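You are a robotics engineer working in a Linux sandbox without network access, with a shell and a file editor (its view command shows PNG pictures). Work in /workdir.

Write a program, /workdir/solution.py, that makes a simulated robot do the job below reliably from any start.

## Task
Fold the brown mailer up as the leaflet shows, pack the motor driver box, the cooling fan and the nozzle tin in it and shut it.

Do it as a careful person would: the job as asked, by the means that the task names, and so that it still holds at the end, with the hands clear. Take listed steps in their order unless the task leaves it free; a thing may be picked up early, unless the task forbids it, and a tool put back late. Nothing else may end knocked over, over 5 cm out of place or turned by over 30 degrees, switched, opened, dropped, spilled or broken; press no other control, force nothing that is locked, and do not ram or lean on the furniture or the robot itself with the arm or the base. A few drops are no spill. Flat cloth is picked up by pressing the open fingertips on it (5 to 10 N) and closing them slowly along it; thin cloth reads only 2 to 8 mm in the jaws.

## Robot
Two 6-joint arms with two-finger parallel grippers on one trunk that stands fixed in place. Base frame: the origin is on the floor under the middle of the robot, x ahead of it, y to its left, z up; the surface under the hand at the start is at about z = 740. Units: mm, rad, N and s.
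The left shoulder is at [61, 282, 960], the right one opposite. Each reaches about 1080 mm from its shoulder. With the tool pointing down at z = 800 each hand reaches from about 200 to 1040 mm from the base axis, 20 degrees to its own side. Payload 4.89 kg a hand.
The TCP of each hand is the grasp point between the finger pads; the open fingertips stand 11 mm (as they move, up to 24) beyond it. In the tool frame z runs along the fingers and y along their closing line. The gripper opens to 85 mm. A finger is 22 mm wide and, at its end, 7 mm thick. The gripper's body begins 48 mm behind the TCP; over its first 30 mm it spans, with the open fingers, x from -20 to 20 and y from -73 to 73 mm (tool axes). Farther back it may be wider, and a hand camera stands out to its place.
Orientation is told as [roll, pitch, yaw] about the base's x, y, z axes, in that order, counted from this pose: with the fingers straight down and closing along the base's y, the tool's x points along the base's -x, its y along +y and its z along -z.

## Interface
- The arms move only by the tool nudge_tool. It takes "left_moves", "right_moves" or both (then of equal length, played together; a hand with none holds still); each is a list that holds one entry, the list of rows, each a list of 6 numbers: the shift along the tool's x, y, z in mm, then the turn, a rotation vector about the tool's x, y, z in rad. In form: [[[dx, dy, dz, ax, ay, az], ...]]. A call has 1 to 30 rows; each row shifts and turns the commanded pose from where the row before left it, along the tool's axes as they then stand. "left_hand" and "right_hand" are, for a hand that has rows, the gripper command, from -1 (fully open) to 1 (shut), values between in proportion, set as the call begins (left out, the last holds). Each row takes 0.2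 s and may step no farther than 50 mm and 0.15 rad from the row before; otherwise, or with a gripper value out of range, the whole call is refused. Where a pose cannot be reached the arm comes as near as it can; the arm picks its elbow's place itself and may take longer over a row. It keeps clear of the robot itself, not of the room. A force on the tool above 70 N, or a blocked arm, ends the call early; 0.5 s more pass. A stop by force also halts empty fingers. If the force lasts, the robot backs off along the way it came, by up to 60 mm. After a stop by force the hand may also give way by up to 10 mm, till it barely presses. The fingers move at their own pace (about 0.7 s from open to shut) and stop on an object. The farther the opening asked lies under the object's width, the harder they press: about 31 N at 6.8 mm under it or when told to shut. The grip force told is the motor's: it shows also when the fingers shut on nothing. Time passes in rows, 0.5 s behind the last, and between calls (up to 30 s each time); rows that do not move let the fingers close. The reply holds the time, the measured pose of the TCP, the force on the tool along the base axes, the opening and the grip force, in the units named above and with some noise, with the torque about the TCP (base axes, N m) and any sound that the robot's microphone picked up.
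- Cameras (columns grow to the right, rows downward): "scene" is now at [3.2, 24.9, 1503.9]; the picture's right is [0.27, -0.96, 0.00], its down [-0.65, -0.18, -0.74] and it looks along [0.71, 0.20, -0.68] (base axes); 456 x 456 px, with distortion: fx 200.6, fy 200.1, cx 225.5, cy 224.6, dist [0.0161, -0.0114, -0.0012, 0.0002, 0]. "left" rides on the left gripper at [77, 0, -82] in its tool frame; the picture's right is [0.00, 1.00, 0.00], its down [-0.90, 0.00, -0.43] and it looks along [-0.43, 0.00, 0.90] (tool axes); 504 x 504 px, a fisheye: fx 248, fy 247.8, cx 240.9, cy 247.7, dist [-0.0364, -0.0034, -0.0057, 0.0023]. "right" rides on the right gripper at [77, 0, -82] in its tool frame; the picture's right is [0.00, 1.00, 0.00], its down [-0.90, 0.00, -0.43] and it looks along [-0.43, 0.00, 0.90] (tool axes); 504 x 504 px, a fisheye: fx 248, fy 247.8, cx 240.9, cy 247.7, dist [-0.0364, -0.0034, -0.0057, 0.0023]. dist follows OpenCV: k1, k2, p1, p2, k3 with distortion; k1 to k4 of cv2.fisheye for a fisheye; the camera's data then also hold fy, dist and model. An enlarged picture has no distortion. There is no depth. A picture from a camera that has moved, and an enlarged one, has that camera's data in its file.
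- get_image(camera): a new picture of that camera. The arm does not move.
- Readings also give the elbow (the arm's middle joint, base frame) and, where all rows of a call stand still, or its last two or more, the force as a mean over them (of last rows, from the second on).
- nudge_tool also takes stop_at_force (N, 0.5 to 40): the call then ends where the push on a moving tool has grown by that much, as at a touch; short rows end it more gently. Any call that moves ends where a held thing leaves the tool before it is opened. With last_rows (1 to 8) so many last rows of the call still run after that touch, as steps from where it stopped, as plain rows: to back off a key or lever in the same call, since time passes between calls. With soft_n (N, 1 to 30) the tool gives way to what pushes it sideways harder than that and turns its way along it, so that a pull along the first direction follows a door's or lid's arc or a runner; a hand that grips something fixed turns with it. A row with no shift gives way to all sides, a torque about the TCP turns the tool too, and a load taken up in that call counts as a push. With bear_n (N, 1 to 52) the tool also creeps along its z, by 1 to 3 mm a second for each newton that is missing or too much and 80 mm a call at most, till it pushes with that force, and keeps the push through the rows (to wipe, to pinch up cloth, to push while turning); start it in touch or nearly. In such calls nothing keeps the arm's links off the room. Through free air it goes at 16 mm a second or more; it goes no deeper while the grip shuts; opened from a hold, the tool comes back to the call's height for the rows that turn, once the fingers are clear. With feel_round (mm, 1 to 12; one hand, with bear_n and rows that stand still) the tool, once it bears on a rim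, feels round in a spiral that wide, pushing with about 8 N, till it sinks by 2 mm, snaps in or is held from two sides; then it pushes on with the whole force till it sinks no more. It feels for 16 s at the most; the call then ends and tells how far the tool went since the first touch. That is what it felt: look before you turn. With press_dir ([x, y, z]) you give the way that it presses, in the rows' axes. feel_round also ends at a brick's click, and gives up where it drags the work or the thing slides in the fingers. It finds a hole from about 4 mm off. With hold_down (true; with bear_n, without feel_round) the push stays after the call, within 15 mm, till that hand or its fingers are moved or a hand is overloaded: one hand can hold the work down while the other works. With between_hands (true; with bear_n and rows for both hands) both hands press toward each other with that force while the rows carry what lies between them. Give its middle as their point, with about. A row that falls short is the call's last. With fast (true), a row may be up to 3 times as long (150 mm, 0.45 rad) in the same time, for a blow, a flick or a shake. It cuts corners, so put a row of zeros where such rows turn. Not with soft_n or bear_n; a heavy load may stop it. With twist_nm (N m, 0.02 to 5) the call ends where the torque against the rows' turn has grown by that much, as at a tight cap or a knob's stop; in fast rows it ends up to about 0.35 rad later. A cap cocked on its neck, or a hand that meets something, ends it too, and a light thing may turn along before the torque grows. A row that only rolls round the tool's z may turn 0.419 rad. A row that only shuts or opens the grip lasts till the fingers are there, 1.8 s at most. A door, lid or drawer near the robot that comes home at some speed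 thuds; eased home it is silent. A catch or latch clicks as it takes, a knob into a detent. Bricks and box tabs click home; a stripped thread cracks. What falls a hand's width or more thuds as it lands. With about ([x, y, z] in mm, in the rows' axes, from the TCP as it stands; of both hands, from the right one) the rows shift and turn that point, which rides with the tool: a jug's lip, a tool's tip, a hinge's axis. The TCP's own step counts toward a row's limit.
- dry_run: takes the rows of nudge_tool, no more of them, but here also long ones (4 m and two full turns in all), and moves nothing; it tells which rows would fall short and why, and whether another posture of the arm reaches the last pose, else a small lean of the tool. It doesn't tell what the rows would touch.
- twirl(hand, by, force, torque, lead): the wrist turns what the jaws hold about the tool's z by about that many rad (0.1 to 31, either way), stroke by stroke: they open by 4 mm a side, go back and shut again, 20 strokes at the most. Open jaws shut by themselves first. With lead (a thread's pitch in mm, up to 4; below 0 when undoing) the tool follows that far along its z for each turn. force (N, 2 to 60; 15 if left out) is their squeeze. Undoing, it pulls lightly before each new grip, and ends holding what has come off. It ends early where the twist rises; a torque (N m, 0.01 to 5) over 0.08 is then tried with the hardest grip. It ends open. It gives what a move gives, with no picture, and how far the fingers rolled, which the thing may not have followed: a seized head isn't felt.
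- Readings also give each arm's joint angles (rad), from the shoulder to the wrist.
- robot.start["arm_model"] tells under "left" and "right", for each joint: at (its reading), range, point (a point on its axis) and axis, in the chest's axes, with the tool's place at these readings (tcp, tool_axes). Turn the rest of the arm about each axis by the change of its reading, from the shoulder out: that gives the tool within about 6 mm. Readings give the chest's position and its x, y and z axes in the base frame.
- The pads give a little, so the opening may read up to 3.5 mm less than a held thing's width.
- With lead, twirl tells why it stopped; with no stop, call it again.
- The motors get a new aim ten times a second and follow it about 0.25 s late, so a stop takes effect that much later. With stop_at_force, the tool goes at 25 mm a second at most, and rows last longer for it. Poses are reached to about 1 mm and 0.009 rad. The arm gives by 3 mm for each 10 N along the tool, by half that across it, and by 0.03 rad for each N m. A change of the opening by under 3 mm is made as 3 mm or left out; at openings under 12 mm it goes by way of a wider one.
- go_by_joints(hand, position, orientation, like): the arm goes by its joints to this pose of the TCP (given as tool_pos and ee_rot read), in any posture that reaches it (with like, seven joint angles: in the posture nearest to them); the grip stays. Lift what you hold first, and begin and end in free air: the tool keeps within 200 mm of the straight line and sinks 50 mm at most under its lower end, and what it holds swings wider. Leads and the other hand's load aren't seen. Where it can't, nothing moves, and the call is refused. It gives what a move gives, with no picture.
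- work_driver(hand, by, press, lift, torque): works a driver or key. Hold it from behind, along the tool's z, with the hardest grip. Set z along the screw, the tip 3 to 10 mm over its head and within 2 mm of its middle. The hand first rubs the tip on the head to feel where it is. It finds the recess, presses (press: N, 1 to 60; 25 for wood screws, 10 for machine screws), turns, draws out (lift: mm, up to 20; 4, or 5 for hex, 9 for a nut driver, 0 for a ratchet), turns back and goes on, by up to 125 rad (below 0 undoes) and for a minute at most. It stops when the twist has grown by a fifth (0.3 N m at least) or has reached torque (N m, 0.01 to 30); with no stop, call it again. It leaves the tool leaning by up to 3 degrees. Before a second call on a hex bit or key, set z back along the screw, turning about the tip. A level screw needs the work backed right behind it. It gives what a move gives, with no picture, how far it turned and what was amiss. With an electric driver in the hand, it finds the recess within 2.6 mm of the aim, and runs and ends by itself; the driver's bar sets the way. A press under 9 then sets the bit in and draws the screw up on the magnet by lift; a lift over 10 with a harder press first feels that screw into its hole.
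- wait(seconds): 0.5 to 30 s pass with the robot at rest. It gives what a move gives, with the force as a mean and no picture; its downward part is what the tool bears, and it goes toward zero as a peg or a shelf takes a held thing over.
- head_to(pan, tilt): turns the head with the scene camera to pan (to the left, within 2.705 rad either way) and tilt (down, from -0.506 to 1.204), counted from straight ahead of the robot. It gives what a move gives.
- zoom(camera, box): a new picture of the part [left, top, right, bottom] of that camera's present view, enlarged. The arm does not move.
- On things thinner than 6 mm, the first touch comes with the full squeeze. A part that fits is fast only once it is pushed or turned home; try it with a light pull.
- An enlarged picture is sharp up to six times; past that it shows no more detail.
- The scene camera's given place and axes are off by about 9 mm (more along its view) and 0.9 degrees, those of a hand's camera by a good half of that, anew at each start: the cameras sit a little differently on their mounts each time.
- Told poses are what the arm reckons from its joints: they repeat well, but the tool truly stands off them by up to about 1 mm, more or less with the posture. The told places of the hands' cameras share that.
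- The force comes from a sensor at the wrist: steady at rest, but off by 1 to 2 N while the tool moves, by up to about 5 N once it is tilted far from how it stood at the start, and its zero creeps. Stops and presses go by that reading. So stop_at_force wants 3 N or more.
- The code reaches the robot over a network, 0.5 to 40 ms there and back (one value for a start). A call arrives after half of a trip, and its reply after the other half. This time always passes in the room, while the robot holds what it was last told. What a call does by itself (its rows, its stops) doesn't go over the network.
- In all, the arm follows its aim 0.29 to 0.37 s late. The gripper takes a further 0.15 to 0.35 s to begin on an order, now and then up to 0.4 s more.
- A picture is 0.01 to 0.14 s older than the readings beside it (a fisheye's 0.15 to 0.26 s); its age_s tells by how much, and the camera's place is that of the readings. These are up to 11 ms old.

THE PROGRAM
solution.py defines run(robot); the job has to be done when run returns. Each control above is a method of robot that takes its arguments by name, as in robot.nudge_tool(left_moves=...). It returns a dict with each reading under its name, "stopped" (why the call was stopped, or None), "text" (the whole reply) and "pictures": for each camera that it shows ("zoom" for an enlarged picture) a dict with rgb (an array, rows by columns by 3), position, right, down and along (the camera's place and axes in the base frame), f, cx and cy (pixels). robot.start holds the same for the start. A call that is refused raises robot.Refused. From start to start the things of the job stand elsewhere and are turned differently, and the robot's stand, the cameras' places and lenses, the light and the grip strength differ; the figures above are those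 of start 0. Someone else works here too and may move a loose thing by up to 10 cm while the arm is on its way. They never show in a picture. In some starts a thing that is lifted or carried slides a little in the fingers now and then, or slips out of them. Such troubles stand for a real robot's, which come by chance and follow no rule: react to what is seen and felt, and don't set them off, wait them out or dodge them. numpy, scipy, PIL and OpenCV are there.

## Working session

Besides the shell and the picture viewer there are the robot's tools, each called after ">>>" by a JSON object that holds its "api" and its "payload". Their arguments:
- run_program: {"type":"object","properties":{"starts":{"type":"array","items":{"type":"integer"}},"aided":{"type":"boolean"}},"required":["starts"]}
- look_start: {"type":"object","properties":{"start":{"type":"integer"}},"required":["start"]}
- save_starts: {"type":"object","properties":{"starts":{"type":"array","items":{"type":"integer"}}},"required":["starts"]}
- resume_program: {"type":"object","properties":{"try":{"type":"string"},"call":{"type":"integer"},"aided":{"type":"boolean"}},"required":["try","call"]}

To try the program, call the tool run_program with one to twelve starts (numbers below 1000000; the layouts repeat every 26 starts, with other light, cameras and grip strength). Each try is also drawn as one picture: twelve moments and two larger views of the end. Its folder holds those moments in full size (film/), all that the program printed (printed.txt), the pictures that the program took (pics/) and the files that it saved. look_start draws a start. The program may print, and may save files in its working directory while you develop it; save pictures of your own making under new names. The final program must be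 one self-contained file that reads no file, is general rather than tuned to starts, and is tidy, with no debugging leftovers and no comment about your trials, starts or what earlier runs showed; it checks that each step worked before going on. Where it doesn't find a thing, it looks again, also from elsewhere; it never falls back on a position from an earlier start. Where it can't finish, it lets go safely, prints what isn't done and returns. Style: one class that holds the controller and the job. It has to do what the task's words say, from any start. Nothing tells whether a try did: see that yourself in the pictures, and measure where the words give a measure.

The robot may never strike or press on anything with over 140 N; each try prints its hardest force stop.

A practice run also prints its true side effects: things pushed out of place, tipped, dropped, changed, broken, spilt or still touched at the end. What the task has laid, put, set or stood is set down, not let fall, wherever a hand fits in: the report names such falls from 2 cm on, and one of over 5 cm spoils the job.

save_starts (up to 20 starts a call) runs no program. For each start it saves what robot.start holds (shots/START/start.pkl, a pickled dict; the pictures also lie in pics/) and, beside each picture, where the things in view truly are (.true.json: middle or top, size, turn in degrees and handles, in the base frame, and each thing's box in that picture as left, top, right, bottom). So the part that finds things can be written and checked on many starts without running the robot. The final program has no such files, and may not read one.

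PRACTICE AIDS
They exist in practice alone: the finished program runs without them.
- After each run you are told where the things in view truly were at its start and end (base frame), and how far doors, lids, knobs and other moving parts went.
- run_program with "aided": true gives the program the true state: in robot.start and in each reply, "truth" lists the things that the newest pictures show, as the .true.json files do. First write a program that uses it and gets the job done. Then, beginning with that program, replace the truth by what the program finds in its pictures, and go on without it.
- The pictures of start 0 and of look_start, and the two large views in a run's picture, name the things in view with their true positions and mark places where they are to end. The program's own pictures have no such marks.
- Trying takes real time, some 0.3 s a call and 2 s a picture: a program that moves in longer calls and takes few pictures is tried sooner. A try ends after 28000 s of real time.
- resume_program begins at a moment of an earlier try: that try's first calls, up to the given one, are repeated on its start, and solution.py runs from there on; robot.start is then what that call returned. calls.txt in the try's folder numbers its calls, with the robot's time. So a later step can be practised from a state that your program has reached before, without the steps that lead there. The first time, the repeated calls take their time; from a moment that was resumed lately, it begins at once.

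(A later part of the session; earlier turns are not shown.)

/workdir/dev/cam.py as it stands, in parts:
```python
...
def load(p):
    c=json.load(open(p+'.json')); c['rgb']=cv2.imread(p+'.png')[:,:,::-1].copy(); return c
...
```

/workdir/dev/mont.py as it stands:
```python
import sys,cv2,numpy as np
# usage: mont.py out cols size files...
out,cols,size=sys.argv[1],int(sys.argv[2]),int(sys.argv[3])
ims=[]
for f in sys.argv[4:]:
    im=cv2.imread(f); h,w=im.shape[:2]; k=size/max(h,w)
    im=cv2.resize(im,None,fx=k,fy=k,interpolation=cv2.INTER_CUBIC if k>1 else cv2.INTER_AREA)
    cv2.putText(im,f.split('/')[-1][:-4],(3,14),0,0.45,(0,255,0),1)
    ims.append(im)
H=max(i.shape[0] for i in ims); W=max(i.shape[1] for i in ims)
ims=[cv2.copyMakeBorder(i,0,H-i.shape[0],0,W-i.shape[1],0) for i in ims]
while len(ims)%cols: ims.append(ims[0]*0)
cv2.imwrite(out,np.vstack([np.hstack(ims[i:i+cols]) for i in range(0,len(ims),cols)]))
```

```bash
cd /workdir && cat runs/047_start33/locs.txt | cut -c1-190; ls runs/047_start33
```

```text
STEP find the mailer and the items #0 t0 off[743.6  43.4 -92.6] 
calibrated 1495 #31 t36 off[0.3 0.9 0.2] 
STEP set the motor driver box aside #36 t39 off[0.3 0.9 0.2] 
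motor driver box 0.89 #40 t61 err[-0.2  0.2] 1 z748
motor driver box 0.88 #43 t65 err[-0.2  0.2] 1 z748
set -0.7 #50 t78 tip[279.3  97.8   4.8] F[ 0.1 -0.3  0.5] w50/19 off[0.3 0.8 0.2] 
parked motor driver box #53 t82 err[0.7 1.2] 1 z748
STEP set the cooling fan aside #53 t82 off[0.3 0.8 0.2] 
cooling fan 0.85 #57 t90 err[1.7 2.3] 1 z748
cooling fan 0.82 #60 t93 err[1.6 4.3] 1 z748
set -0.1 #67 t105 tip[378.9 131.1   7.3] F[0.8 0.9 1.2] w50/24 off[0.3 0.8 0.2] 
parked cooling fan #70 t110 err[0.5 5.2] 0 z748
STEP set the nozzle tin aside #70 t110 off[0.3 0.8 0.2] 
nozzle tin 0.96 #74 t114 err[0.7 1.2] 11 z748
nozzle tin 0.95 #77 t117 err[0.7 1.2] 11 z748
set 0.5 #84 t128 tip[360.1 -12.6   5.9] F[0.2 0.4 1.6] w45/19 off[0.3 0.8 0.2] 
parked nozzle tin #87 t132 err[-1.2  0.1] -4 z748
STEP slide the blank within reach #87 t132 off[0.3 0.8 0.2] 
loc #93 n500 err[0.3 0.9 0.2] 
dragged #96 t144 tip[120.7  -0.3   1.8] F[ 4.6  2.7 12.3] w86/2 off[-1.1 14.8  2.6] 
loc #101 n470 err[0.3 1.  0.3] 
loc #107 n432 err[0.5 1.  0.2] 
dragged #110 t160 tip[122.8   1.1   0.7] F[-0.4  4.4 10.5] w86/1 off[-0.5  7.8 -0.4] 
loc #115 n444 err[0.4 0.8 0.3] 
STEP raise the back wall #117 t168 off[0.5 0.9 0.3] 
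loc #122 n375 err[ 0.1 -0.3  0.4] 
held #126 t177 tip[ -0.1 -34.9   4.7] F[ 2.3 -4.3 41.6] w86/1 off[0.1 0.1 0.4] 
loc #130 n313 err[ 0.3 -0.2  0.5] 
edge #134 t187 tip[134.2 190.6  -0.5] F[ 7.1 -0.3  3.2] w42/4 off[ 0.4 -0.2  0.6] 
peeled #135 t190 tip[109.9 191.4  45.9] F[3.6 0.6 1.5] w41/2 off[-0.7 -0.   0.9] rw=50
loc #140 n298 err[0.7 0.3 0.2] rw=21(-1)
pinched #143 t198 tip[105.5 186.5  29.3] F[ 3.3 -0.1 -0.8] w3/19 off[0.6 0.5 0.4] back=5 rw=28
carried #144 t202 tip[106.7  51.8 134.8] F[ 3.7  5.5 -3.5] w4/20 off[0.7 0.3 0.2] back=95 lid=-21 rw=30
loc #151 n205 err[ 0.5 -0.3  0.5] back=38(+1)
pressed #156 t225 tip[37.8 19.6 19.9] F[ 0.3 -0.4 32.7] w0/14 off[ 0.6 -0.5  0.3] back=159 lbe=-69 lid=-69 rbe=-69 rw=22
loc #161 n287 err[0.4 0.1 0.5] back=79(+1)
STEP raise the front wall #161 t232 off[0.4 0.1 0.5] back=79 lbe=-32 rbe=-32
loc #167 n376 err[-0.3  0.4  0.3] 
held #171 t243 tip[44.8 29.   4.3] F[ 1.9 -2.1 42.1] w0/19 off[-0.4  0.5  0.3] lid=-30
loc #175 n297 err[-0.3  0.5  0.4] 
edge #179 t254 tip[  29.7 -123.5   -1.5] F[-1.5 -6.8 -0.5] w41/3 off[0.1 0.6 0.4] 
peeled #180 t256 tip[ 30.5 -93.1  55. ] F[ 2.5 -4.5 -0.2] w41/2 off[0.5 1.8 1. ] front=56
loc #185 n241 err[0.4 0.6 0.3] front=24(-1)
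pressed #190 t276 tip[ 28.8 -10.   16.8] F[ 4.5 -2.6 38.8] w0/14 off[0.3 0.5 0.4] front=162 lfe=-79 rfe=-79
loc #195 n302 err[0.6 0.3 0.3] front=89(+1)
STEP fold the right front ear in #195 t280 off[0.6 0.3 0.3] front=89 lfe=-40 rfe=-40
front ear #197 t289 tip[ 49.  -40.4  18.6] F[ 1.1  0.1 -0.2] w0/20 off[0.5 0.2 0.4] front=81 rfe=171
loc #202 n341 err[-0.2  0.2  0.3] rfe=88(+1)
STEP fold the right back ear in #202 t292 off[-0.2  0.2  0.3] rfe=88
back ear #204 t299 tip[49.7 40.5 18.6] F[ 1.8 -1.6 -1.1] w0/19 off[-0.1  0.2  0.3] rbe=168
loc #209 n345 err[0.  0.4 0.4] rbe=87(+1)
STEP roll and lock the right side #209 t303 off[0.  0.4 0.4] rbe=87
edge #216 t317 tip[229.7   0.5  -0.3] F[ 8.1 -2.1  3.8] w42/4 off[0.  0.4 0.4] front=90
peeled #217 t321 tip[184.5   0.2  65.3] F[ 0.3 -0.6 -0.6] w40/0 off[0.1 0.4 0.5] ri=21
loc #222 n390 err[0.3 0.1 0.5] ri=21(-1)
curled #224 t334 tip[35.8 -0.3 55.1] F[0.5 0.2 1.2] w40/0 off[0.3 0.1 0.3] rbe=89 rfe=89 ri=112 ro=88 rt=10
curl rest #225 t336 off[0.3 0.1 0.3] rbe=87 rfe=88 ri=56 ro=44
loc #229 n313 err[0.3 0.3 0.3] ro=44(+0)
rolled #230 t344 tip[90.6 26.3 45.6] F[0.2 0.1 1.2] w57/0 off[0.3 0.3 0.3] rbe=89 rfe=89 ri=112 ro=89 rt=9
side pinched #236 t355 tip[85.3 26.6 21.1] F[-0.2 -0.2 -0.9] w10/21 off[ 0.4 -0.3 -0.1] tilt1 ri=124 ro=90 rt=55
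loc #241 n251 err[ 0.4 -1.   0.6] 
miss 0.2 #241 t357 off[ 0.3 -1.   0.6] tilt1 ri=122 rt=58
foot #243 t362 tip[-80.9 -15.8  13.7] F[ 7.6 -0.9  1. ] w0/19 off[ 3.6 -1.7  1.6] 
  jaws #243 t362 tip[87.9 27.7 20.9] F[ 5.7  0.  -1.1] w9/19 off[ 3.6 -1.7  1.6] 
28 #248 t373 tip[81.9 17.1 71.7] F[ 2.1 -5.6 27.3] w0/17 off[ 3.7 -1.8  1.6] back=82 ri=113 rt=67
50 #251 t378 tip[81.2 17.6 69.2] F[  5.9 -12.   48.1] w0/18 off[ 4.1 -1.5  1.9] back=83 ri=96 rt=85
locked #253 t382 tip[81.2 18.3 68. ] F[ 2.1 -9.1 47.6] w0/18 off[ 3.8 -1.4  2. ] back=85 ri=86 rt=94
loc #257 n400 err[0.9 0.5 0.1] 
STEP fold the left front ear in #257 t383 off[0.9 0.5 0.1] 
front ear #259 t390 tip[ 49.4 -38.9  14.9] F[ 1.7  2.2 -0.5] w0/19 off[0.9 1.  0.4] back=87 lfe=172
loc #264 n344 err[1.2 0.5 0.4] lfe=90(-7)
STEP fold the left back ear in #264 t394 off[1.2 0.5 0.4] lfe=90
back ear #266 t401 tip[49.2 40.2 14.4] F[ 3.6 -4.6  0.2] w0/19 off[3.6 0.1 0.7] lbe=172
loc #271 n311 err[0.5 0.6 0.5] lbe=90(+0)
STEP roll and lock the left side #271 t405 off[0.5 0.6 0.5] tilt1 lbe=90
edge #278 t419 tip[229.8  -0.2   0.4] F[7.1 0.2 4.4] w42/3 off[ 0.   2.  -0.3] tilt1 
peeled #280 t423 tip[184.4  -0.4  66.3] F[ 0.3 -0.4  0.1] w40/0 off[ 0.7  2.1 -0.4] tilt1 li=21
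loc #285 n379 err[0.7 0.4 0.2] li=21(+0)
curled #287 t434 tip[35.5  0.3 56.3] F[ 0.9 -0.6  2. ] w40/0 off[0.8 0.4 0.2] li=112 lo=89 lt=10 ri=85
curl rest #288 t437 off[0.8 0.5 0.2] li=56 lo=44
loc #292 n325 err[ 0.3 -0.  -0. ] lo=44(+1)
rolled #293 t444 tip[90.3 27.1 47.1] F[ 0.5 -0.1  1.3] w56/0 off[ 0.3 -0.1 -0. ] li=111 lo=90 lt=9
side pinched #299 t455 tip[85.3 27.  20.4] F[0.8 0.2 0.9] w9/16 off[ 0.  -1.1  0.1] tilt1 back=88 li=122 lt=58
loc #304 n243 err[1.  0.5 0.1] 
miss -0.7 #304 t458 off[0.6 0.5 0.1] tilt1 li=120 lt=59
foot #306 t462 tip[-80.5 -14.1  13.1] F[ 7.4 -1.1 -0.9] w0/17 off[-3.1 -0.8 -1. ] 
  jaws #306 t462 tip[87.3 29.1 20.2] F[6.3 1.  0.1] w10/16 off[-3.1 -0.8 -1. ] 
28 #311 t472 tip[81.7 17.8 70.5] F[-0.4 -6.  25.8] w0/18 off[-3.1 -0.5 -1. ] li=93 lt=87
50 #312 t474 tip[81.3 18.3 69. ] F[  1.3 -13.   50.5] w0/17 off[-3.1 -0.5 -1. ] li=86 lt=94
locked #314 t479 tip[81.2 18.8 68.9] F[  0.3 -12.4  51. ] w0/17 off[-3.2  0.2 -1. ] 
loc #318 n362 err[0.1 0.3 0.1] 
STEP pack the motor driver box #318 t480 off[0.1 0.3 0.1] 
motor driver box 0.88 #324 t492 err[-0.4  1.1] 0 z748
motor driver box 0.87 #327 t496 err[-0.4  1.1] 0 z748
loc #335 n374 err[ 0.5 -0.   0.2] 
loc #341 n465 err[-0.1 -0.1  0.1] 
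set 1.6 #344 t517 tip[13.2  3.6  9.5] F[0.  0.2 1.3] w49/19 off[-0.1 -0.1  0.1] 
opened motor driver box #346 t520 tip[14.1  3.4 33.9] F[ 0.1  0.2 -0.2] w56/0 err[0.9 0.7] 0 z751
loc #353 n516 err[ 0.2 -0.7  0. ] 
in tray motor driver box 0.78 at [-38.2   3.3] #354 t528 err[-0.9 -0.2] 0 z751
STEP pack the cooling fan #355 t534 off[ 0.2 -0.7  0.1] 
cooling fan 0.85 #359 t539 err[0.4 2.3] 2 z748
cooling fan 0.86 #362 t542 err[0.4 2.3] -4 z748
loc #370 n376 err[0.5 0.5 0.3] 
loc #376 n478 err[0.7 0.8 0.2] 
set 5.6 #379 t562 tip[22.3 28.7 16.7] F[0.7 0.3 0.9] w51/20 off[0.5 1.8 0.1] 
opened cooling fan #381 t565 tip[20.7 28.  37.4] F[ 0.6  0.  -1. ] w56/0 err[0.7 3.8] 2 z751
loc #387 n557 err[0.4 0.9 0.1] 
in tray motor driver box 0.66 at [-38.4   4.3] #388 t568 err[-0.5  0.4] 0 z751
in tray cooling fan 0.65 at [22.5 27.4] #388 t568 err[0.1 2.5] -5 z751
STEP pack the nozzle tin #389 t573 off[0.4 0.9 0.1] 
nozzle tin 0.97 #393 t579 err[-0.4  1.1] -14 z748
nozzle tin 0.94 #396 t581 err[-0.2  0.1] -14 z748
loc #404 n400 err[0.2 0.5 0. ] 
loc #410 n458 err[0.3 0.8 0.1] 
set 4.9 #413 t601 tip[ 18.2 -24.6  14.6] F[0.2 0.  0.8] w45/21 off[0.3 0.8 0.1] 
opened nozzle tin #415 t604 tip[ 19.1 -24.9  35.2] F[ 0.3  0.4 -0.9] w50/0 err[-2.9 -0.7] 1 z751
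loc #421 n580 err[0.2 0.8 0.1] 
in tray motor driver box 0.66 at [-40.3   4. ] #422 t608 err[-0.7  0.2] 1 z751
in tray cooling fan 0.54 at [24.1 29.7] #422 t608 err[-1.7  0.1] 13 z751
in tray nozzle tin 0.87 at [ 18.3 -28.2] #422 t608 err[-2.2  3. ] -9 z751
STEP fold the tuck flap #423 t614 off[0.2 0.7 0.1] 
loc #428 n494 err[ 0.3 -0.4 -0.1] 
held #432 t623 tip[84.  -9.7 74.4] F[-0.1 -2.4 30.6] w0/20 off[ 0.2 -0.1  0. ] 
loc #436 n448 err[ 0.6 -0.6 -0.1] 
loc #440 n449 err[ 0.4 -0.5 -0.1] lid=-30(+1)
pinched #444 t635 tip[ 40.9 123.1 187.8] F[ 0.6 -0.4  0. ] w3/18 off[ 0.4 -0.5 -0.1] 
lid bent #446 t642 tip[ 41.6 -34.5 162.9] F[1.6 4.4 1.2] w3/19 off[ 0.4 -0.4  0. ] lid=34 rw=18 tuck=49
loc #453 n322 err[ 0.2 -0.4  0.3] lid=-1(+4)
loc #457 n333 err[ 0.6 -0.4  0.2] tuck=55(-7)
STEP fold the right wing #457 t649 off[ 0.6 -0.4  0.2] back=90 tuck=55
loc #463 n409 err[ 0.2 -0.4  0.2] rw=17(-1) lid=-1(+4)
wing bent #466 t668 tip[ 61.7  26.3 133. ] F[ 2.4  0.8 -0.7] w7/1 off[ 0.4 -0.1  0.4] tilt1 rw=113 tuck=48
loc #473 n353 err[0.5 0.2 0.1] rw=57(+2)
wing 140 #474 t680 tip[ 44.8  47.8 129. ] F[ 3.1 -0.9 -0.5] w36/0 off[0.7 0.5 0.3] lid=-3 rw=141
wing flat #475 t682 tip[ 44.6  54.6 129.4] F[-0.5 -1.9  1.6] w8/24 off[1.2 0.6 0.4] rw=172
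loc #480 n275 err[0.3 0.2 0.5] rw=94(-8)
STEP fold the left wing #480 t687 off[0.3 0.2 0.5] lid=-3 rw=94
loc #487 n379 err[0.1 1.  0.2] 
held #491 t702 tip[ 85.3 -10.2  73.8] F[ 0.3  0.6 31.6] w0/20 off[0.1 1.  0.2] tilt1 
loc #495 n310 err[-0.4  0.5  0.5] 
loc #499 n342 err[-0.1  0.3  0.7] lw=0(+0) lid=-3(+3)
wing bent #503 t719 tip[ 61.4  31.  133.8] F[0.8 0.1 0. ] w7/0 off[-0.1  0.3  0.6] tilt1 lw=114
loc #510 n385 err[-0.3  0.3 -0.1] lw=56(+2)
wing 140 #511 t732 tip[ 44.6  51.6 129.5] F[ 1.9 -1.4  0.8] w37/0 off[-0.5  0.2  0. ] tilt1 lt=93 lw=141
wing flat #512 t734 tip[ 44.1  59.  129.5] F[ 1.9 -2.7  2.1] w8/23 off[-0.6  0.9 -0.3] tilt1 lw=172
loc #517 n349 err[0.2 0.8 0.3] lw=95(+2)
STEP shut the lid #517 t738 off[0.2 0.8 0.3] lw=95 lid=-4
tuck 113 #522 t755 tip[ -0.  -11.4 108.8] F[ 0.6 -2.   2. ] w56/1 off[0.1 0.5 0.5] lid=43 tuck=113
lid 66 #523 t757 tip[  0.1 -16.9  88.6] F[ 0.2 -2.2  4.5] w58/3 off[0.1 0.9 0.3] lid=59
lid 90 #525 t761 tip[ -0.6 -31.5  75.8] F[-0.8 -0.5  3.1] w56/0 off[0.1 0.5 0.5] lid=87 tuck=92
lid pressed #528 t766 tip[ -0.3 -39.2  68.1] F[ 1.4 -1.2 12.4] w0/14 off[0.1 0.9 0.3] lid=92 tuck=88
loc #536 n458 err[0.4 1.7 0.5] lid=92(+56)
calls.txt
film
film.png
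locs.pkl
locs.txt
pics
printed.txt
solution.py
```

```bash
cd /workdir && for s in 30 28; do echo == $s; grep -n "roll and lock the right" -A 200 runs/047_start$s/locs.txt | grep -E "side pinched|miss|foot|jaws|^[0-9]+-28|^[0-9]+-50|locked|trouble|rolled" | head -20 | cut -c1-200; done; sed -n 292,302p runs/047_start30/calls.txt | cut -c1-400
```

```text
== 30
56-rolled #218 t323 tip[91.2 27.  47. ] F[ 2.5 -0.2  2.6] w56/2 off[ 1.7 -0.2 -0.2] rbe=90 rfe=90 ri=110 ro=90 rt=9
57-side pinched #223 t333 tip[85.9 28.2 21.8] F[2.5 0.2 6. ] w9/43 off[0.8 0.2 0.1] ri=124 rt=56
59-miss 1.2 #228 t336 off[ 0.3 -0.2 -0.4] back=78
60-foot #230 t341 tip[-79.9 -14.   13. ] F[10.3 -1.1 -0.2] w0/34 off[ 2.5 -1.5  0.7] back=80 ri=122
61-  jaws #230 t341 tip[87.5 27.6 21.5] F[8.2 0.6 6.2] w9/43 off[ 2.5 -1.5  0.7] 
62-28 #235 t351 tip[82.  18.8 72.2] F[ 1.5 -5.6 27.1] w0/36 off[ 3.4 -1.1  0.6] back=82 ri=114 rt=66
63-50 #238 t356 tip[79.5 19.6 66.9] F[-1.4 -8.7 48.6] w0/35 off[ 5.4 -0.9  0.9] tilt2 back=83 ri=98 rt=83
64-locked #240 t360 tip[79.8 20.1 65.2] F[-1.7 -5.9 47. ] w0/36 off[ 5.5 -0.1  0.9] tilt1 back=85 ri=86 rt=95
79-rolled #279 t426 tip[90.8 27.1 46.5] F[-0.2 -0.8  2. ] w56/0 off[ 0.8 -0.3 -0.5] li=112 lo=90 lt=9
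80-side pinched #285 t437 tip[85.2 27.2 20.8] F[-0.  -0.2  3.1] w9/42 off[ 0.1 -1.1 -0.3] li=123 lt=56
82-miss -0.5 #290 t440 off[ 1.  -0.6 -0. ] li=122 lt=58
83-foot #292 t445 tip[-81.1 -14.1  13.1] F[ 8.8 -1.5  1.4] w0/36 off[-3.2 -1.2 -0.5] 
84-  jaws #292 t445 tip[88.8 27.4 20.8] F[8.7 0.  2.5] w9/43 off[-3.2 -1.2 -0.5] 
85-28 #297 t455 tip[79.9 18.3 66. ] F[-5.1 -4.9 27.2] w0/35 off[-5.4 -0.6 -0.5] back=89 li=96 lt=85
86-50 #298 t458 tip[80.  18.5 64.6] F[ -4.5 -11.   49.9] w0/35 off[-5.4 -0.6 -0.5] li=85 lt=95
87-trouble #300 t461 off[55.3  1.2  1.5] tilt18 
92-rolled #329 t507 tip[74.9 23.9 79.4] F[33.8 -3.3 29.5] w64/24 off[-10.9  13.4  -6. ] tilt29 lfe=91
93-side pinched #334 t517 tip[48.6 20.8 47.1] F[-14.7  -1.6  15.5] w31/27 off[ 50.4  11.7 -10.8] tilt23 lfe=90
94-trouble #334 t517 off[ 50.4  11.7 -10.8] tilt23 
99-rolled #364 t564 tip[66.5 21.6 80. ] F[0.6 0.3 0.5] w56/0 off[ 1.8 -0.5 -0.2] 
== 28
62-rolled #245 t360 tip[91.5 27.9 49.6] F[ 5.  -0.1  4. ] w57/3 off[ 1.9 -0.3  0. ] rbe=90 rfe=90 ri=107 ro=90 rt=9
63-side pinched #251 t371 tip[85.9 26.8 21. ] F[ 0.3  0.  -1. ] w9/34 off[-0.1 -1.3 -0.2] tilt1 ri=123 rt=57
65-miss 1.6 #256 t374 off[ 0.1 -1.3  0.2] tilt1 back=80
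66-foot #258 t379 tip[-79.1 -14.9  13.3] F[ 7.4  1.9 -1.9] w0/29 off[ 1.8 -1.9  0.6] rt=58
67-  jaws #258 t379 tip[87.4 27.2 20.8] F[ 5.6 -0.6  0.3] w9/34 off[ 1.8 -1.9  0.6] 
68-28 #263 t388 tip[82.2 17.4 71.7] F[ 2.2 -5.5 26.3] w0/28 off[ 1.9 -1.6  0.6] ri=113 rt=67
69-50 #266 t393 tip[81.5 18.3 69.6] F[ 3.  -9.4 49.3] w0/28 off[ 2.3 -1.3  1.2] back=83 ri=96 rt=85
70-locked #268 t398 tip[81.  18.6 68.3] F[ 2.5 -8.6 48.1] w0/28 off[ 2.3 -1.1  0.7] back=85 ri=86 rt=94
85-rolled #307 t460 tip[90.4 27.2 46.6] F[-0.2  1.1  2. ] w56/0 off[-0.4 -0.3 -0.1] li=112 lo=90 lt=9
86-side pinched #312 t469 tip[85.7 27.4 20.2] F[0.3 0.9 2. ] w9/33 off[-0.2 -1.2 -0.1] tilt1 li=122 lt=57
88-miss 0.1 #317 t472 off[ 0.4 -0.2  0.1] tilt1 
89-foot #319 t477 tip[-80.6 -14.2  13.5] F[ 8.8 -1.8  1.5] w0/28 off[-3.9 -0.9 -0.6] li=121 lt=59
90-  jaws #319 t477 tip[88.7 28.8 20.1] F[8.8 1.9 1.3] w9/33 off[-3.9 -0.9 -0.6] 
91-28 #324 t487 tip[79.9 18.8 66.5] F[-5.6 -2.3 26.4] w0/29 off[-4.9 -0.8 -0.5] back=89 li=93 lt=87
92-50 #325 t489 tip[79.9 19.  65.5] F[-5.6 -8.3 48.8] w0/29 off[-5.2 -0.8 -0.5] tilt1 li=85 lt=95
93-trouble #327 t492 off[60.1  0.3  2. ] tilt19 
98-rolled #356 t538 tip[83.5 27.2 55.3] F[17.   0.6 11.1] w59/10 off[ 3.1  7.1 -3.9] lbe=91
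99-side pinched #361 t546 tip[68.3 25.4 24. ] F[0.3 1.7 0.3] w10/36 off[19.  11.2 -0.7] tilt6 lbe=90 li=87 lt=93
101-trouble #366 t549 off[21.7 22.3  1.5] tilt6 
106-rolled #395 t599 tip[83.5 26.8 57.1] F[16.2 -0.2  9.9] w59/10 off[ 3.1  6.5 -3.9] lbe=91
292 445.0 s nudge_tool
293 447.3 s nudge_tool
294 450.1 s nudge_tool
295 451.6 s nudge_tool
296 453.5 s nudge_tool
297 455.4 s nudge_tool
298 457.8 s nudge_tool
299 459.3 s nudge_tool
300 461.1 s nudge_tool
301 461.1 s zoom
302 463.6 s nudge_tool
```

```bash
cd /workdir && grep -n "roll and lock the right" -A 14 runs/047_start41/locs.txt | cut -c1-200; head -30 runs/047_start41/printed.txt | cut -c1-260; cat dev/geo.py; cat /tmp/t.py
```

```text
54:STEP roll and lock the right side #217 t302 off[-0.3 -1.1  0. ] rbe=87
55-edge #224 t317 tip[229.4   0.4   0.7] F[7.5 0.1 6.3] w41/4 off[-0.3 -1.1  0. ] front=90
56-peeled #225 t321 tip[184.9  -0.1  66.4] F[ 0.3 -0.1 -0.3] w40/0 off[-0.4 -1.1 -0.1] ri=22
57-loc #230 n347 err[-0.3 -0.9 -0.1] ri=22(-2)
58-trouble #231 t327 off[-0.4 -0.3 -0.3] 
59-loc #240 n528 err[ 0.  -0.3 -0.1] li=-0(+0) lt=1(-1) lfe=-40(-1) lo=0(-0) lbe=-25(+0) front=90(+0) lw=0(-3) back=77(+1) rfe=87(-4) ri=22(-2) rt=-1(+1) ro=0(-0) rbe=87(-1) lid=-27(-1) tuck=-0(+0) rw
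60-loc #250 n458 err[ 0.1 -0.1 -0. ] 
61-held #254 t363 tip[43.1 30.5  3.6] F[ 0.4 -1.7 40.8] w0/23 off[ 0.2 -0.1  0.1] 
62-loc #258 n354 err[ 0.  -0.5  0.1] 
63-trouble #263 t375 off[-0.1 -0.5 -0.1] 
64-loc #272 n539 err[-0.3 -0.7 -0.1] li=-0(-3) lt=1(+2) lfe=-40(+0) lo=0(-0) lbe=-24(+3) front=90(-0) lw=0(-0) back=76(+1) rfe=87(-5) ri=22(-2) rt=-1(+1) ro=0(-0) rbe=87(-1) lid=-27(-0) tuck=-0(-0) rw
65-loc #282 n479 err[-0.1 -0.7 -0.1] 
66-held #286 t409 tip[41.6 30.8  3.7] F[ 2.4 -5.1 41.8] w0/23 off[ 0.1 -0.2  0. ] lbe=-24
67-loc #290 n364 err[ 0.1 -0.5  0.1] 
68-trouble #295 t422 off[ 0.3 -0.   0. ] 
  >> 231 the right forearm leant on something, up to 42 N
Trying again, because stopped in row 9 (right hand): the arm was blocked (forearm on something outside); the commanded pose is now the measured one.
trouble #231 t327 off[-0.4 -0.3 -0.3]
  >> 234 the right forearm leant on something, up to 29 N
  >> 235 the right forearm leant on something, up to 5 N
  >> 236 the right forearm leant on something, up to 7 N
  >> 237 the right forearm leant on something, up to 6 N
  >> 241 the right forearm leant on something, up to 6 N
  >> 246 the right forearm leant on something, up to 5 N
  >> 247 the right forearm leant on something, up to 6 N
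  >> 251 the right forearm leant on something, up to 7 N
  >> 253 the right forearm leant on something, up to 9 N
  >> 254 the right forearm leant on something, up to 9 N
  >> 255 the right forearm leant on something, up to 8 N
  >> 259 the right forearm leant on something, up to 11 N
  >> 263 the right forearm leant on something, up to 42 N
Trying again, because stopped in row 9 (right hand): the arm was blocked (forearm on something outside); the commanded pose is now the measured one.
trouble #263 t375 off[-0.1 -0.5 -0.1]
  >> 265 the right forearm leant on something, up to 26 N
  >> 266 the right forearm leant on something, up to 50 N
  >> 295 the right forearm leant on something, up to 37 N
Trying again, because stopped in row 9 (right hand): the arm was blocked (forearm on something outside); the commanded pose is now the measured one.
trouble #295 t422 off[ 0.3 -0.   0. ]
  >> 297 the right forearm leant on something, up to 20 N
  >> 298 the right forearm leant on something, up to 58 N
  >> 327 the right forearm leant on something, up to 41 N
Stopped, because stopped in row 9 (right hand): the arm was blocked (forearm on something outside); the commanded pose is now the measured one. Not done: roll and lock the right side; fold the left front ear in; fold the left back ear in; roll and lock the lef
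trouble #327 t468 off[ 0.2 -0.1  0. ]
  >> 329 the right forearm leant on something, up to 34 N
  >> 330 the right forearm leant on something, up to 54 N
"""offline checks: hand point cloud vs panels, Fake robot with IK"""
import sys; sys.path.insert(0,'/workdir/dev')
exec(open('/workdir/dev/core.py').read())
from arm import arms
from functools import lru_cache
np.set_printoptions(precision=1,suppress=True,linewidth=200)
def box(x,y,z,h=3.):
    g=[np.linspace(a,b,max(2,int(abs(b-a)/h)+2)) for a,b in (x,y,z)]
    P=np.stack(np.meshgrid(*g,indexing='ij'),-1); m=np.zeros(P.shape[:3],bool)
    m[[0,-1]]=1; m[:,[0,-1]]=1; m[:,:,[0,-1]]=1; return P[m]
def link(a,b,r,hx):
    a,b=vec(*a),vec(*b); L=np.linalg.norm(b-a); d=(b-a)/L; P=box((-hx,hx),(-r,r),(-r*.7,L+r*.7),4)
    return np.c_[P[:,0],a+np.outer(P[:,2],d)+np.outer(P[:,1],(d[1],-d[0]))]
def cyl(r,z0,z1): return np.array([(r*cos(a),r*sin(a),z) for a in range(0,360,10) for z in np.arange(z0,z1,6)])
@lru_cache(None)
def cloud(w):
    """tool frame, origin TCP"""
    t=tip_reach(w); h=w/2; q=0.8*(1-w/85); P={}
    pad=box((-11,11),(h,h+6.5),(t-37.5,t),2); ex=np.abs(pad[:,0])-6; ez=pad[:,2]-(t-5); k=(ex>0)&(ez>0)&(np.hypot(ex,ez)>5.3); pad=pad[~k]
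    kn=(30.6+31.5*np.cos(q)+6.1*np.sin(q),-138.4+54.9+31.5*np.sin(q)-6.1*np.cos(q))
    half={'pad':pad,'backing':box((-7.5,7.5),(h+6.5,h+13),(t-42,t-7)),'follower':link((h+8,t-44),(h+25,t-51),5,13.5),
          'knuckle':np.r_[link((h+25,t-51),kn,6,10),link((30.6,-83.5),kn,7,10)],'link':link((13.2,-77.5),(h+7.5,t-44.5),5,19.5)}
    for n,p in half.items(): P[n]=np.r_[p,p*(1,-1,1)]
    P['body']=np.r_[box((-19.5,19.5),(-37,37),(-90,-62),4),cyl(37.5,-170,-85),cyl(42,-290,-170)]
    P['box']=box((-55,-30),(-20,20),(-132,-92),5); P['camera']=np.r_[box((63,102),(-20,20),(-121,-80),5),box((30,70),(-8,8),(-125,-105),5)]
    return P
def polydist(Q,O):
    O=np.array(O,float); d=np.full(len(Q),1e9); ins=np.zeros(len(Q),bool)
    for a,b in zip(O,np.roll(O,-1,0)):
        e=b-a; L=e@e
        if L<1e-9: continue
        t=np.clip((Q-a)@e/L,0,1); d=np.minimum(d,np.linalg.norm(Q-a-np.outer(t,e),axis=1))
        if e[1]: ins^=((a[1]>Q[:,1])!=(b[1]>Q[:,1]))&(Q[:,0]<a[0]+(Q[:,1]-a[1])*e[0]/e[1])
    return np.where(ins,0,d)
def hand_pts(side,point,att,w,finger=0):
    m=Motion.__new__(Motion); m.origin=vec(0,0,0); m.yaw=0
    p,R=m.path(side,[(point,att)],w,finger)[0][:2]
    return {n:p+P@R.T for n,P in cloud(w).items()}
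ab=lambda n:''.join(w[0] for w in n.split('_')) if '_' in n else n
def clear(side,point,att,w,angles,finger=0,lim=8,other=None,skip=('base',)):
    H=hand_pts(side,point,att,w,finger); F=fold(angles); out=[]
    for n,(R,t) in F.items():
        if n in skip: continue
        res=[]
        for k,P in H.items():
            Q=(P-t)@R; dz=np.abs(Q[:,2]-HALF)-HALF; m=dz<lim
            if m.any():
                d=np.hypot(polydist(Q[m,:2],PANELS[n][3]),np.maximum(dz[m],0)).min()
                if d<lim: res.append(f'{k}{d:.0f}')
        if res: out.append(f'{ab(n)}:'+','.join(res))
    res=[f'{k}{P[:,2].min():.0f}' for k,P in H.items() if P[:,2].min()<lim]
    if res: out.append('TABLE:'+','.join(res))
    if other is not None:
        from scipy.spatial import cKDTree
        T=cKDTree(np.concatenate(list(hand_pts(*other).values())))
        d,k=min((T.query(P)[0].min(),k) for k,P in H.items()); out.append(f'other:{k}{d:.0f}')
    return ' '.join(out)
class Fake:
    class Refused(Exception): pass
    def __init__(s,verbose=True):
        import pickle
        s.A=arms(); s.start=pickle.load(open('/workdir/shots/0/start.pkl','rb')); s.r={k:v for k,v in s.start.items() if k!='pictures'}; s.r['stopped']=None; s.r['text']=''
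        s.q={h:np.array(s.start[h+'_joint angles']) for h in s.A}; s.n=0; s.verbose=verbose
        s.P={h:(np.array(s.start[h+'_tool_pos']),Rotation.from_euler('xyz',s.start[h+'_ee_rot']).as_matrix()@DOWN) for h in s.A}
    def nudge_tool(s,**a):
        s.n+=1
        for h in s.A:
            if h+'_moves' not in a: continue
            rows=a[h+'_moves'][0]; p,R=s.P[h]; jump=0; bad=0; low=1e9; w2=9
            for r in rows:
                assert np.linalg.norm(r[:3])<=50 and np.linalg.norm(r[3:])<=0.15
                p=p+R@vec(*r[:3]); R=R@Rotation.from_rotvec(r[3:]).as_matrix()
                q,ok=s.A[h].ik(p,R,s.q[h]); jump=max(jump,np.abs(q-s.q[h]).max()); bad+=not ok; s.q[h]=q
                J=s.A[h].fk(q)[2][3:]; low=min([low]+[z-TABLE for x,y,z in J if x>540]); w2=min(w2,abs(np.sin(q[5])))
            s.P[h]=(p,R)
            if h+'_hand' in a: s.r[h+'_gripper_width']=(1-a[h+'_hand'])*42.5
            s.r[h+'_tool_pos']=list(p); s.r[h+'_ee_rot']=list(Rotation.from_matrix(R@DOWN).as_euler('xyz'))
            if bad or jump>0.3 or low<95 or w2<0.3 or abs(q[6])>2.9: print(f'  !! call {s.n} {h} bad{bad} jump{jump:.2f} low{low:.0f} sinw2 {w2:.2f} q',np.degrees(q).round())
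        s.r['time_s']+=len(rows)*0.2+0.5
        return dict(s.r)
    def __getattr__(s,k): return lambda **a: dict(s.r)
import sys
exec(open('/workdir/dev/geo.py').read())
for f in ('vis','vis2','see','items','fold','lid'): exec(open(f'/workdir/dev/{f}.py').read())
class F2(Fake):
    def __init__(s): super().__init__(); s.el={}; s.warn=[]
    def nudge_tool(s,**a):
        for h in s.A:
            if h+'_moves' not in a: continue
            p,R=s.P[h]; q=s.q[h]
            for r in a[h+'_moves'][0]:
                p=p+R@vec(*r[:3]); R=R@Rotation.from_rotvec(r[3:]).as_matrix()
                q,ok=s.A[h].ik(p,R,q); k=(s.n+1,h[0]); s.el[k]=min(s.el.get(k,999),np.degrees(q[3]) if ok else 0)
        import io,contextlib
        with contextlib.redirect_stdout(io.StringIO()) as f: r=super().nudge_tool(**a)
        s.warn+=f.getvalue().splitlines(); return r
class J(Shutting):
    def log(s,tag,*a,**k): s.tags[s.robot.n]=tag
    def snap(s,**k): pass
    def locate(s,**e): s.angles.update(e); return 0
    def pinch(s,side): s.still(side,1,0); s.log('pinched')
    def width(s,side):
        f=sys._getframe(1).f_code.co_name
        return {'pinch_side':9,'lock_side':9,'fold_wing':8}.get(f,s.opening[HAND[side]])
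    def holds(s,*a): return True
    def bear(s,side,way,newtons,*a,**k):
        if newtons==50: s.clicks+=2
        super().bear(side,way,0.01,*a,**k)
        if newtons==12: s.go(side,[((0,-40,70),attitude(90))])
    def look(s,*a): return None
    def match(s,name,view,centre,*a): return 0.9,s.places[name][0] if name not in s.packed else in_base(s.place,vec(*SLOTS[name],0))[:2],s.yaw+90
def make(x,y,yaw,table=(0,570,-600)):
    j=J(F2()); j.tags={}; j.origin=vec(x,y,TABLE); j.yaw=yaw; j.table=table; j.rest(1,-1); return j
def sim(x,y,yaw,table=(0,570,-600),top=6):
    j=make(x,y,yaw,table)
    j.raise_back(); j.raise_front()
    for side in (1,-1): j.fold_ear(side,'front'); j.fold_ear(side,'back'); j.close_side(side)
    j.rest(1,-1); j.crease_tuck(); j.fold_wing(1); j.fold_wing(-1); j.shut_lid()
    nxt=lambda n:next((j.tags[k] for k in sorted(j.tags) if k>=n),'')
    print((x,y,yaw),[(f'{k[1]}{k[0]}:{nxt(k[0])}',round(v)) for k,v in sorted(j.robot.el.items(),key=lambda t:t[1])[:top]],len(j.robot.warn),[w[5:45] for w in j.robot.warn[:2]])
    return j
exec(sys.argv[1])
```

```bash
cd /workdir && cat dev/arm.py; ls runs/047_start41/film runs/047_start41/pics | head -40; ls runs/047_start41/pics | tail -12; cat > /tmp/a.py <<'E'
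import pickle,numpy as np
for s in (41,30,28,33):
    L=pickle.load(open(f'/workdir/runs/047_start{s}/locs.pkl','rb'))
    print(s,L[8]['state']['table'],L[8]['est'])
E
python3 /tmp/a.py
```

```text
import numpy as np
from scipy.spatial.transform import Rotation as Rot
import pickle
def rod(a,t):
    K=np.array([[0,-a[2],a[1]],[a[2],0,-a[0]],[-a[1],a[0],0]]); return np.eye(3)+np.sin(t)*K+(1-np.cos(t))*K@K
class Arm:
    def __init__(s,m,chest=(0,0,960)):
        s.at=np.array(m['at']); s.rng=np.array(m['range']); s.pt=np.array(m['point'])+chest; s.ax=np.array(m['axis'])
        s.tcp=np.array(m['tcp'])+chest; s.R=np.array(m['tool_axes']).T; s.J=[0,1,3,4,5,6]
    def fk(s,q):
        R=np.eye(3); t=np.zeros(3); pts=[];axs=[]
        for j in s.J:
            pts.append(R@s.pt[j]+t); axs.append(R@s.ax[j])
            Q=rod(s.ax[j]/np.linalg.norm(s.ax[j]),q[j]-s.at[j]); t=t+R@(s.pt[j]-Q@s.pt[j]); R=R@Q
        return R@s.tcp+t,R@s.R,np.array(pts),np.array(axs)
    def ik(s,p,R,q=None,it=60):
        q=(s.at if q is None else q).copy()
        for i in range(it):
            a,A,pts,axs=s.fk(q)
            e=np.r_[p-a,200*Rot.from_matrix(R@A.T).as_rotvec()]
            if np.linalg.norm(e)<0.3: return q,True
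            J=np.vstack([np.cross(axs,a-pts).T,200*axs.T])
            d=np.linalg.solve(J.T@J+100*np.eye(6),J.T@e); d*=min(1,0.25/np.abs(d).max())
            q[s.J]+=d; q=np.clip(q,s.rng[:,0],s.rng[:,1])
        return q,False
def arms():
    m=pickle.load(open('/workdir/shots/0/start.pkl','rb'))['arm_model']
    return {h:Arm(m[h]) for h in m}
runs/047_start41/film:
00_0s.png
01_17s.png
02_56s.png
03_80s.png
04_105s.png
05_132s.png
06_164s.png
07_204s.png
08_252s.png
09_315s.png
10_396s.png
11_478s.png

runs/047_start41/pics:
000_left.json
000_left.png
000_right.json
000_right.png
000_scene.json
000_scene.png
002_scene.json
002_scene.png
004_left.json
004_left.png
005_right.json
005_right.png
006_zoom.json
006_zoom.png
007_zoom.json
007_zoom.png
011_zoom.json
011_zoom.png
014_right.json
014_right.png
018_right.json
018_right.png
022_right.json
022_right.png
027_left.json
354_left.json
354_left.png
355_right.json
355_right.png
361_zoom.json
361_zoom.png
362_left.json
362_left.png
363_right.json
363_right.png
370_zoom.json
370_zoom.png
41 (np.float64(0.0), np.float64(625.0), np.float64(-465.0)) [706.95822067  75.66435269 -99.39415477]
30 (np.float64(0.0), np.float64(575.0), np.float64(-510.0)) [ 697.1226615    29.24210356 -100.56682848]
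28 (np.float64(0.0), np.float64(575.0), np.float64(-565.0)) [694.86284287  16.15969847 -99.83317239]
33 (np.float64(0.0), np.float64(575.0), np.float64(-560.0)) [ 697.53444549   15.19237374 -100.5583527 ]
```

View /workdir/runs/047_start41/film.png

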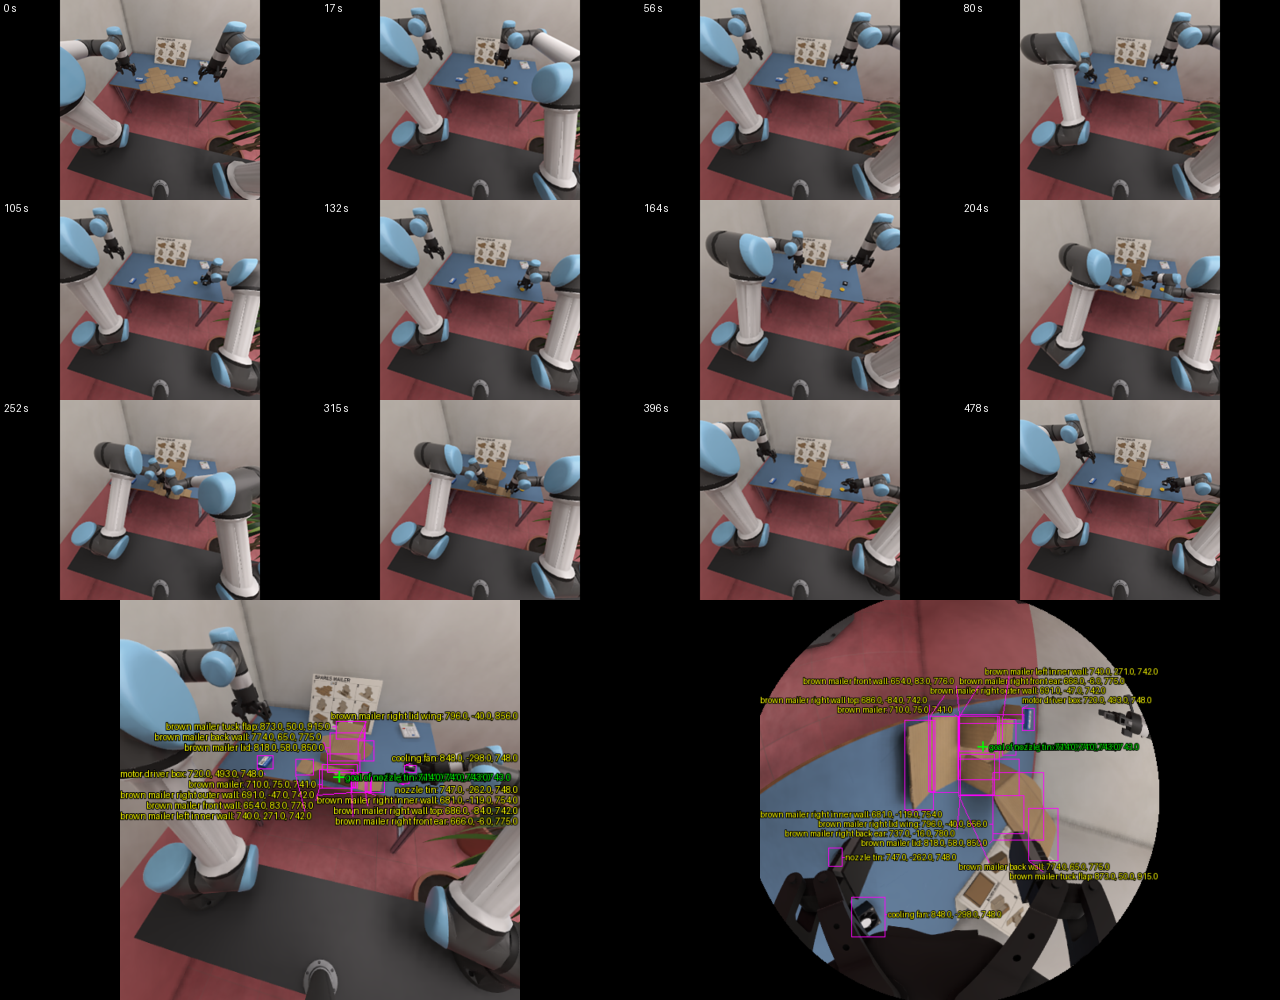

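```bash
cd /workdir && grep -h ">>" runs/047_start30/printed.txt | head -5 | cut -c1-150; grep -h -i -E "side effect|plant|pushed" runs/047_start41/printed.txt | head; python3 /tmp/t.py "
for pl,tb in (((707,75.7,-99.4),(0,625,-465)),((697,29,-100.5),(0,575,-510)),((697,15,-100.5),(0,575,-560))):
    j=make(*pl,tb); A=j.robot.A['right']
    def show(t):
        q=j.robot.q['right']; print(t,np.degrees(q).round(),*[p.round() for p in A.fk(q)[2][1:]])
    show('rest')
    j.go(1,[((240,0,70),attitude(0,6,0))],40); show('peel')
    for u,z in ((244,25),(238,11),(207,12)):
        j.go(1,[((u,0,z),attitude(0,60,0))],finger=1); show(u)
"
```

```text
  >> 211 the right forearm leant on something, up to 20 N
  >> 238 heard: click, click
  >> 297 heard: click, click
rest [ 3. 13.  0. 86. 99. 90.  3.] [  52. -282.  960.] [ 156. -408. 1374.] [ 542. -387. 1312.] [ 535. -260. 1312.] [ 635. -254. 1212.]
peel [  9.  33.   0.  97. 131.  84.  19.] [  38. -284.  960.] [ 285. -377. 1318.] [ 584. -329. 1070.] [ 565. -204. 1070.] [ 665. -178.  974.]
244 [-10.  43.   0. 112. 155.  30.  -0.] [  83. -284.  960.] [ 348. -462. 1270.] [ 511. -490.  915.] [ 533. -364.  915.] [ 645. -296.  865.]
238 [ -9.  45.   0. 111. 157.  30.   1.] [  82. -284.  960.] [ 359. -460. 1259.] [ 514. -485.  899.] [ 534. -360.  899.] [ 646. -290.  851.]
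207 [ -6.  47.   0. 109. 163.  30.   7.] [  74. -283.  960.] [ 370. -445. 1250.] [ 525. -461.  891.] [ 538. -334.  891.] [ 652. -259.  852.]
rest [ -2.   5.   0.  96. 101.  90.  -2.] [  64. -282.  960.] [  96. -414. 1384.] [ 481. -425. 1312.] [ 485. -298. 1312.] [ 585. -301. 1212.]
peel [  5.  29.   0. 102. 133.  84.  16.] [  48. -283.  960.] [ 267. -395. 1330.] [ 560. -369. 1070.] [ 549. -243. 1070.] [ 650. -224.  974.]
244 [-15.  40.   0. 115. 148.  30.  -8.] [  95. -287.  960.] [ 328. -483. 1284.] [ 484. -524.  927.] [ 517. -401.  927.] [ 628. -341.  865.]
238 [-14.  43.   0. 115. 151.  30.  -7.] [  93. -286.  960.] [ 340. -483. 1273.] [ 486. -519.  911.] [ 517. -396.  911.] [ 629. -335.  851.]
207 [-11.  44.   0. 114. 157.  30.  -1.] [  86. -284.  960.] [ 352. -468. 1265.] [ 497. -496.  902.] [ 521. -371.  902.] [ 635. -305.  852.]
rest [ -3.   4.   0.  96. 101.  90.  -3.] [  68. -282.  960.] [  93. -415. 1384.] [ 478. -436. 1312.] [ 485. -309. 1312.] [ 585. -315. 1212.]
peel [  4.  29.   0. 103. 133.  84.  14.] [  51. -282.  960.] [ 265. -400. 1332.] [ 556. -381. 1070.] [ 548. -255. 1070.] [ 650. -238.  974.]
244 [-16.  40.   0. 115. 145.  30. -11.] [  98. -287.  960.] [ 323. -489. 1286.] [ 483. -535.  931.] [ 518. -413.  931.] [ 628. -355.  865.]
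238 [-15.  42.   0. 115. 148.  30. -10.] [  97. -287.  960.] [ 336. -489. 1276.] [ 484. -530.  915.] [ 518. -408.  915.] [ 629. -349.  851.]
207 [-12.  43.   0. 114. 154.  30.  -3.] [  89. -285.  960.] [ 347. -475. 1268.] [ 495. -507.  907.] [ 522. -383.  907.] [ 635. -319.  852.]
```

```bash
cd /workdir && python3 dev/mont.py /tmp/m.png 2 600 runs/047_start41/film/09_315s.png runs/047_start41/film/11_478s.png
```

```text
(no output)
```

View /tmp/m.png

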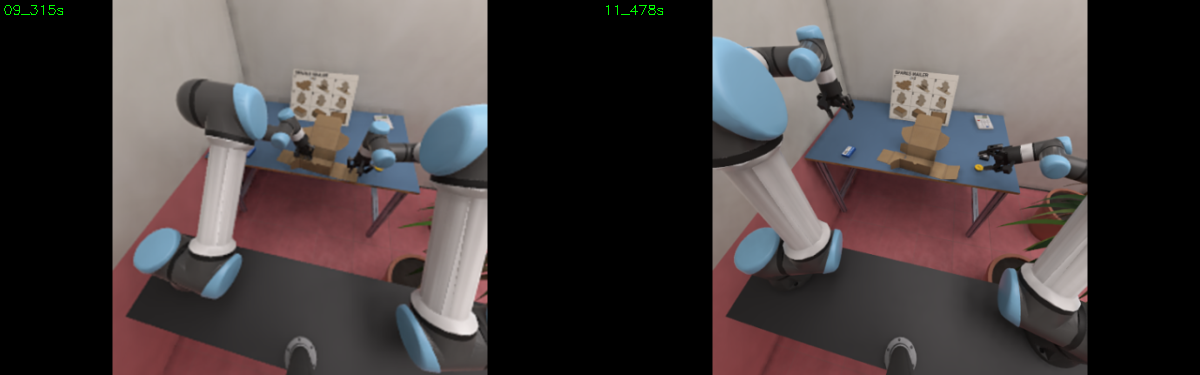

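```bash
cd /workdir && python3 - <<'E'
from PIL import Image
import glob
d='runs/047_start41/pics/'
fs=[d+'002_scene.png',d+'005_right.png',d+'000_right.png',d+'022_right.png']
W=Image.new('RGB',(1400,1400))
for k,f in enumerate(fs):
    W.paste(Image.open(f).resize((700,700),Image.LANCZOS),((k%2)*700,(k//2)*700))
W.save('/tmp/m.png')
E
cat runs/047_start41/pics/002_scene.json | head -c 700; cat dev/cam.py
```

```text
{"position": [-5.6, 18.9, 1488.9], "right": [0.2295, -0.9733, 0.0], "down": [-0.7708, -0.1817, -0.6106], "along": [0.5943, 0.1401, -0.792], "f": 218.2, "cx": 225.5, "cy": 224.6, "fy": 217.7, "dist": [0.0161, -0.0114, -0.0012, 0.0002, 0], "model": "radial", "age_s": 0.035}import numpy as np, cv2, json
def load(p):
    c=json.load(open(p+'.json')); c['rgb']=cv2.imread(p+'.png')[:,:,::-1].copy(); return c
def project(c,P):
    M=np.array([c['right'],c['down'],c['along']],float)
    q=(P-np.array(c['position']))@M.T
    x,y,z=q[...,0],q[...,1],q[...,2]
    fy=c.get('fy',c['f'])
    if c.get('model')=='fisheye':
        r=np.hypot(x,y)+1e-9; t=np.arctan2(r,z); k=c['dist']
        td=t*(1+k[0]*t**2+k[1]*t**4+k[2]*t**6+k[3]*t**8)
        a,b=x/r*td,y/r*td
    else:
        a,b=x/z,y/z
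        if 'dist' in c:
            k1,k2,p1,p2,k3=c['dist']; r2=a*a+b*b; f=1+k1*r2+k2*r2**2+k3*r2**3
            a,b=a*f+2*p1*a*b+p2*(r2+2*a*a), b*f+p1*(r2+2*b*b)+2*p2*a*b
    return np.stack([c['f']*a+c['cx'],fy*b+c['cy']],-1)
def rect(c,o,yaw,ur,vr,z,res):
    u=np.arange(ur[0],ur[1],res); v=np.arange(vr[1],vr[0],-res)
    U,Vv=np.meshgrid(u,v); a=np.radians(yaw)
    P=np.stack([o[0]+U*np.cos(a)-Vv*np.sin(a),o[1]+U*np.sin(a)+Vv*np.cos(a),U*0+z],-1)
    m=project(c,P).astype(np.float32)
    return cv2.remap(c['rgb'],m[...,0],m[...,1],cv2.INTER_CUBIC)
```

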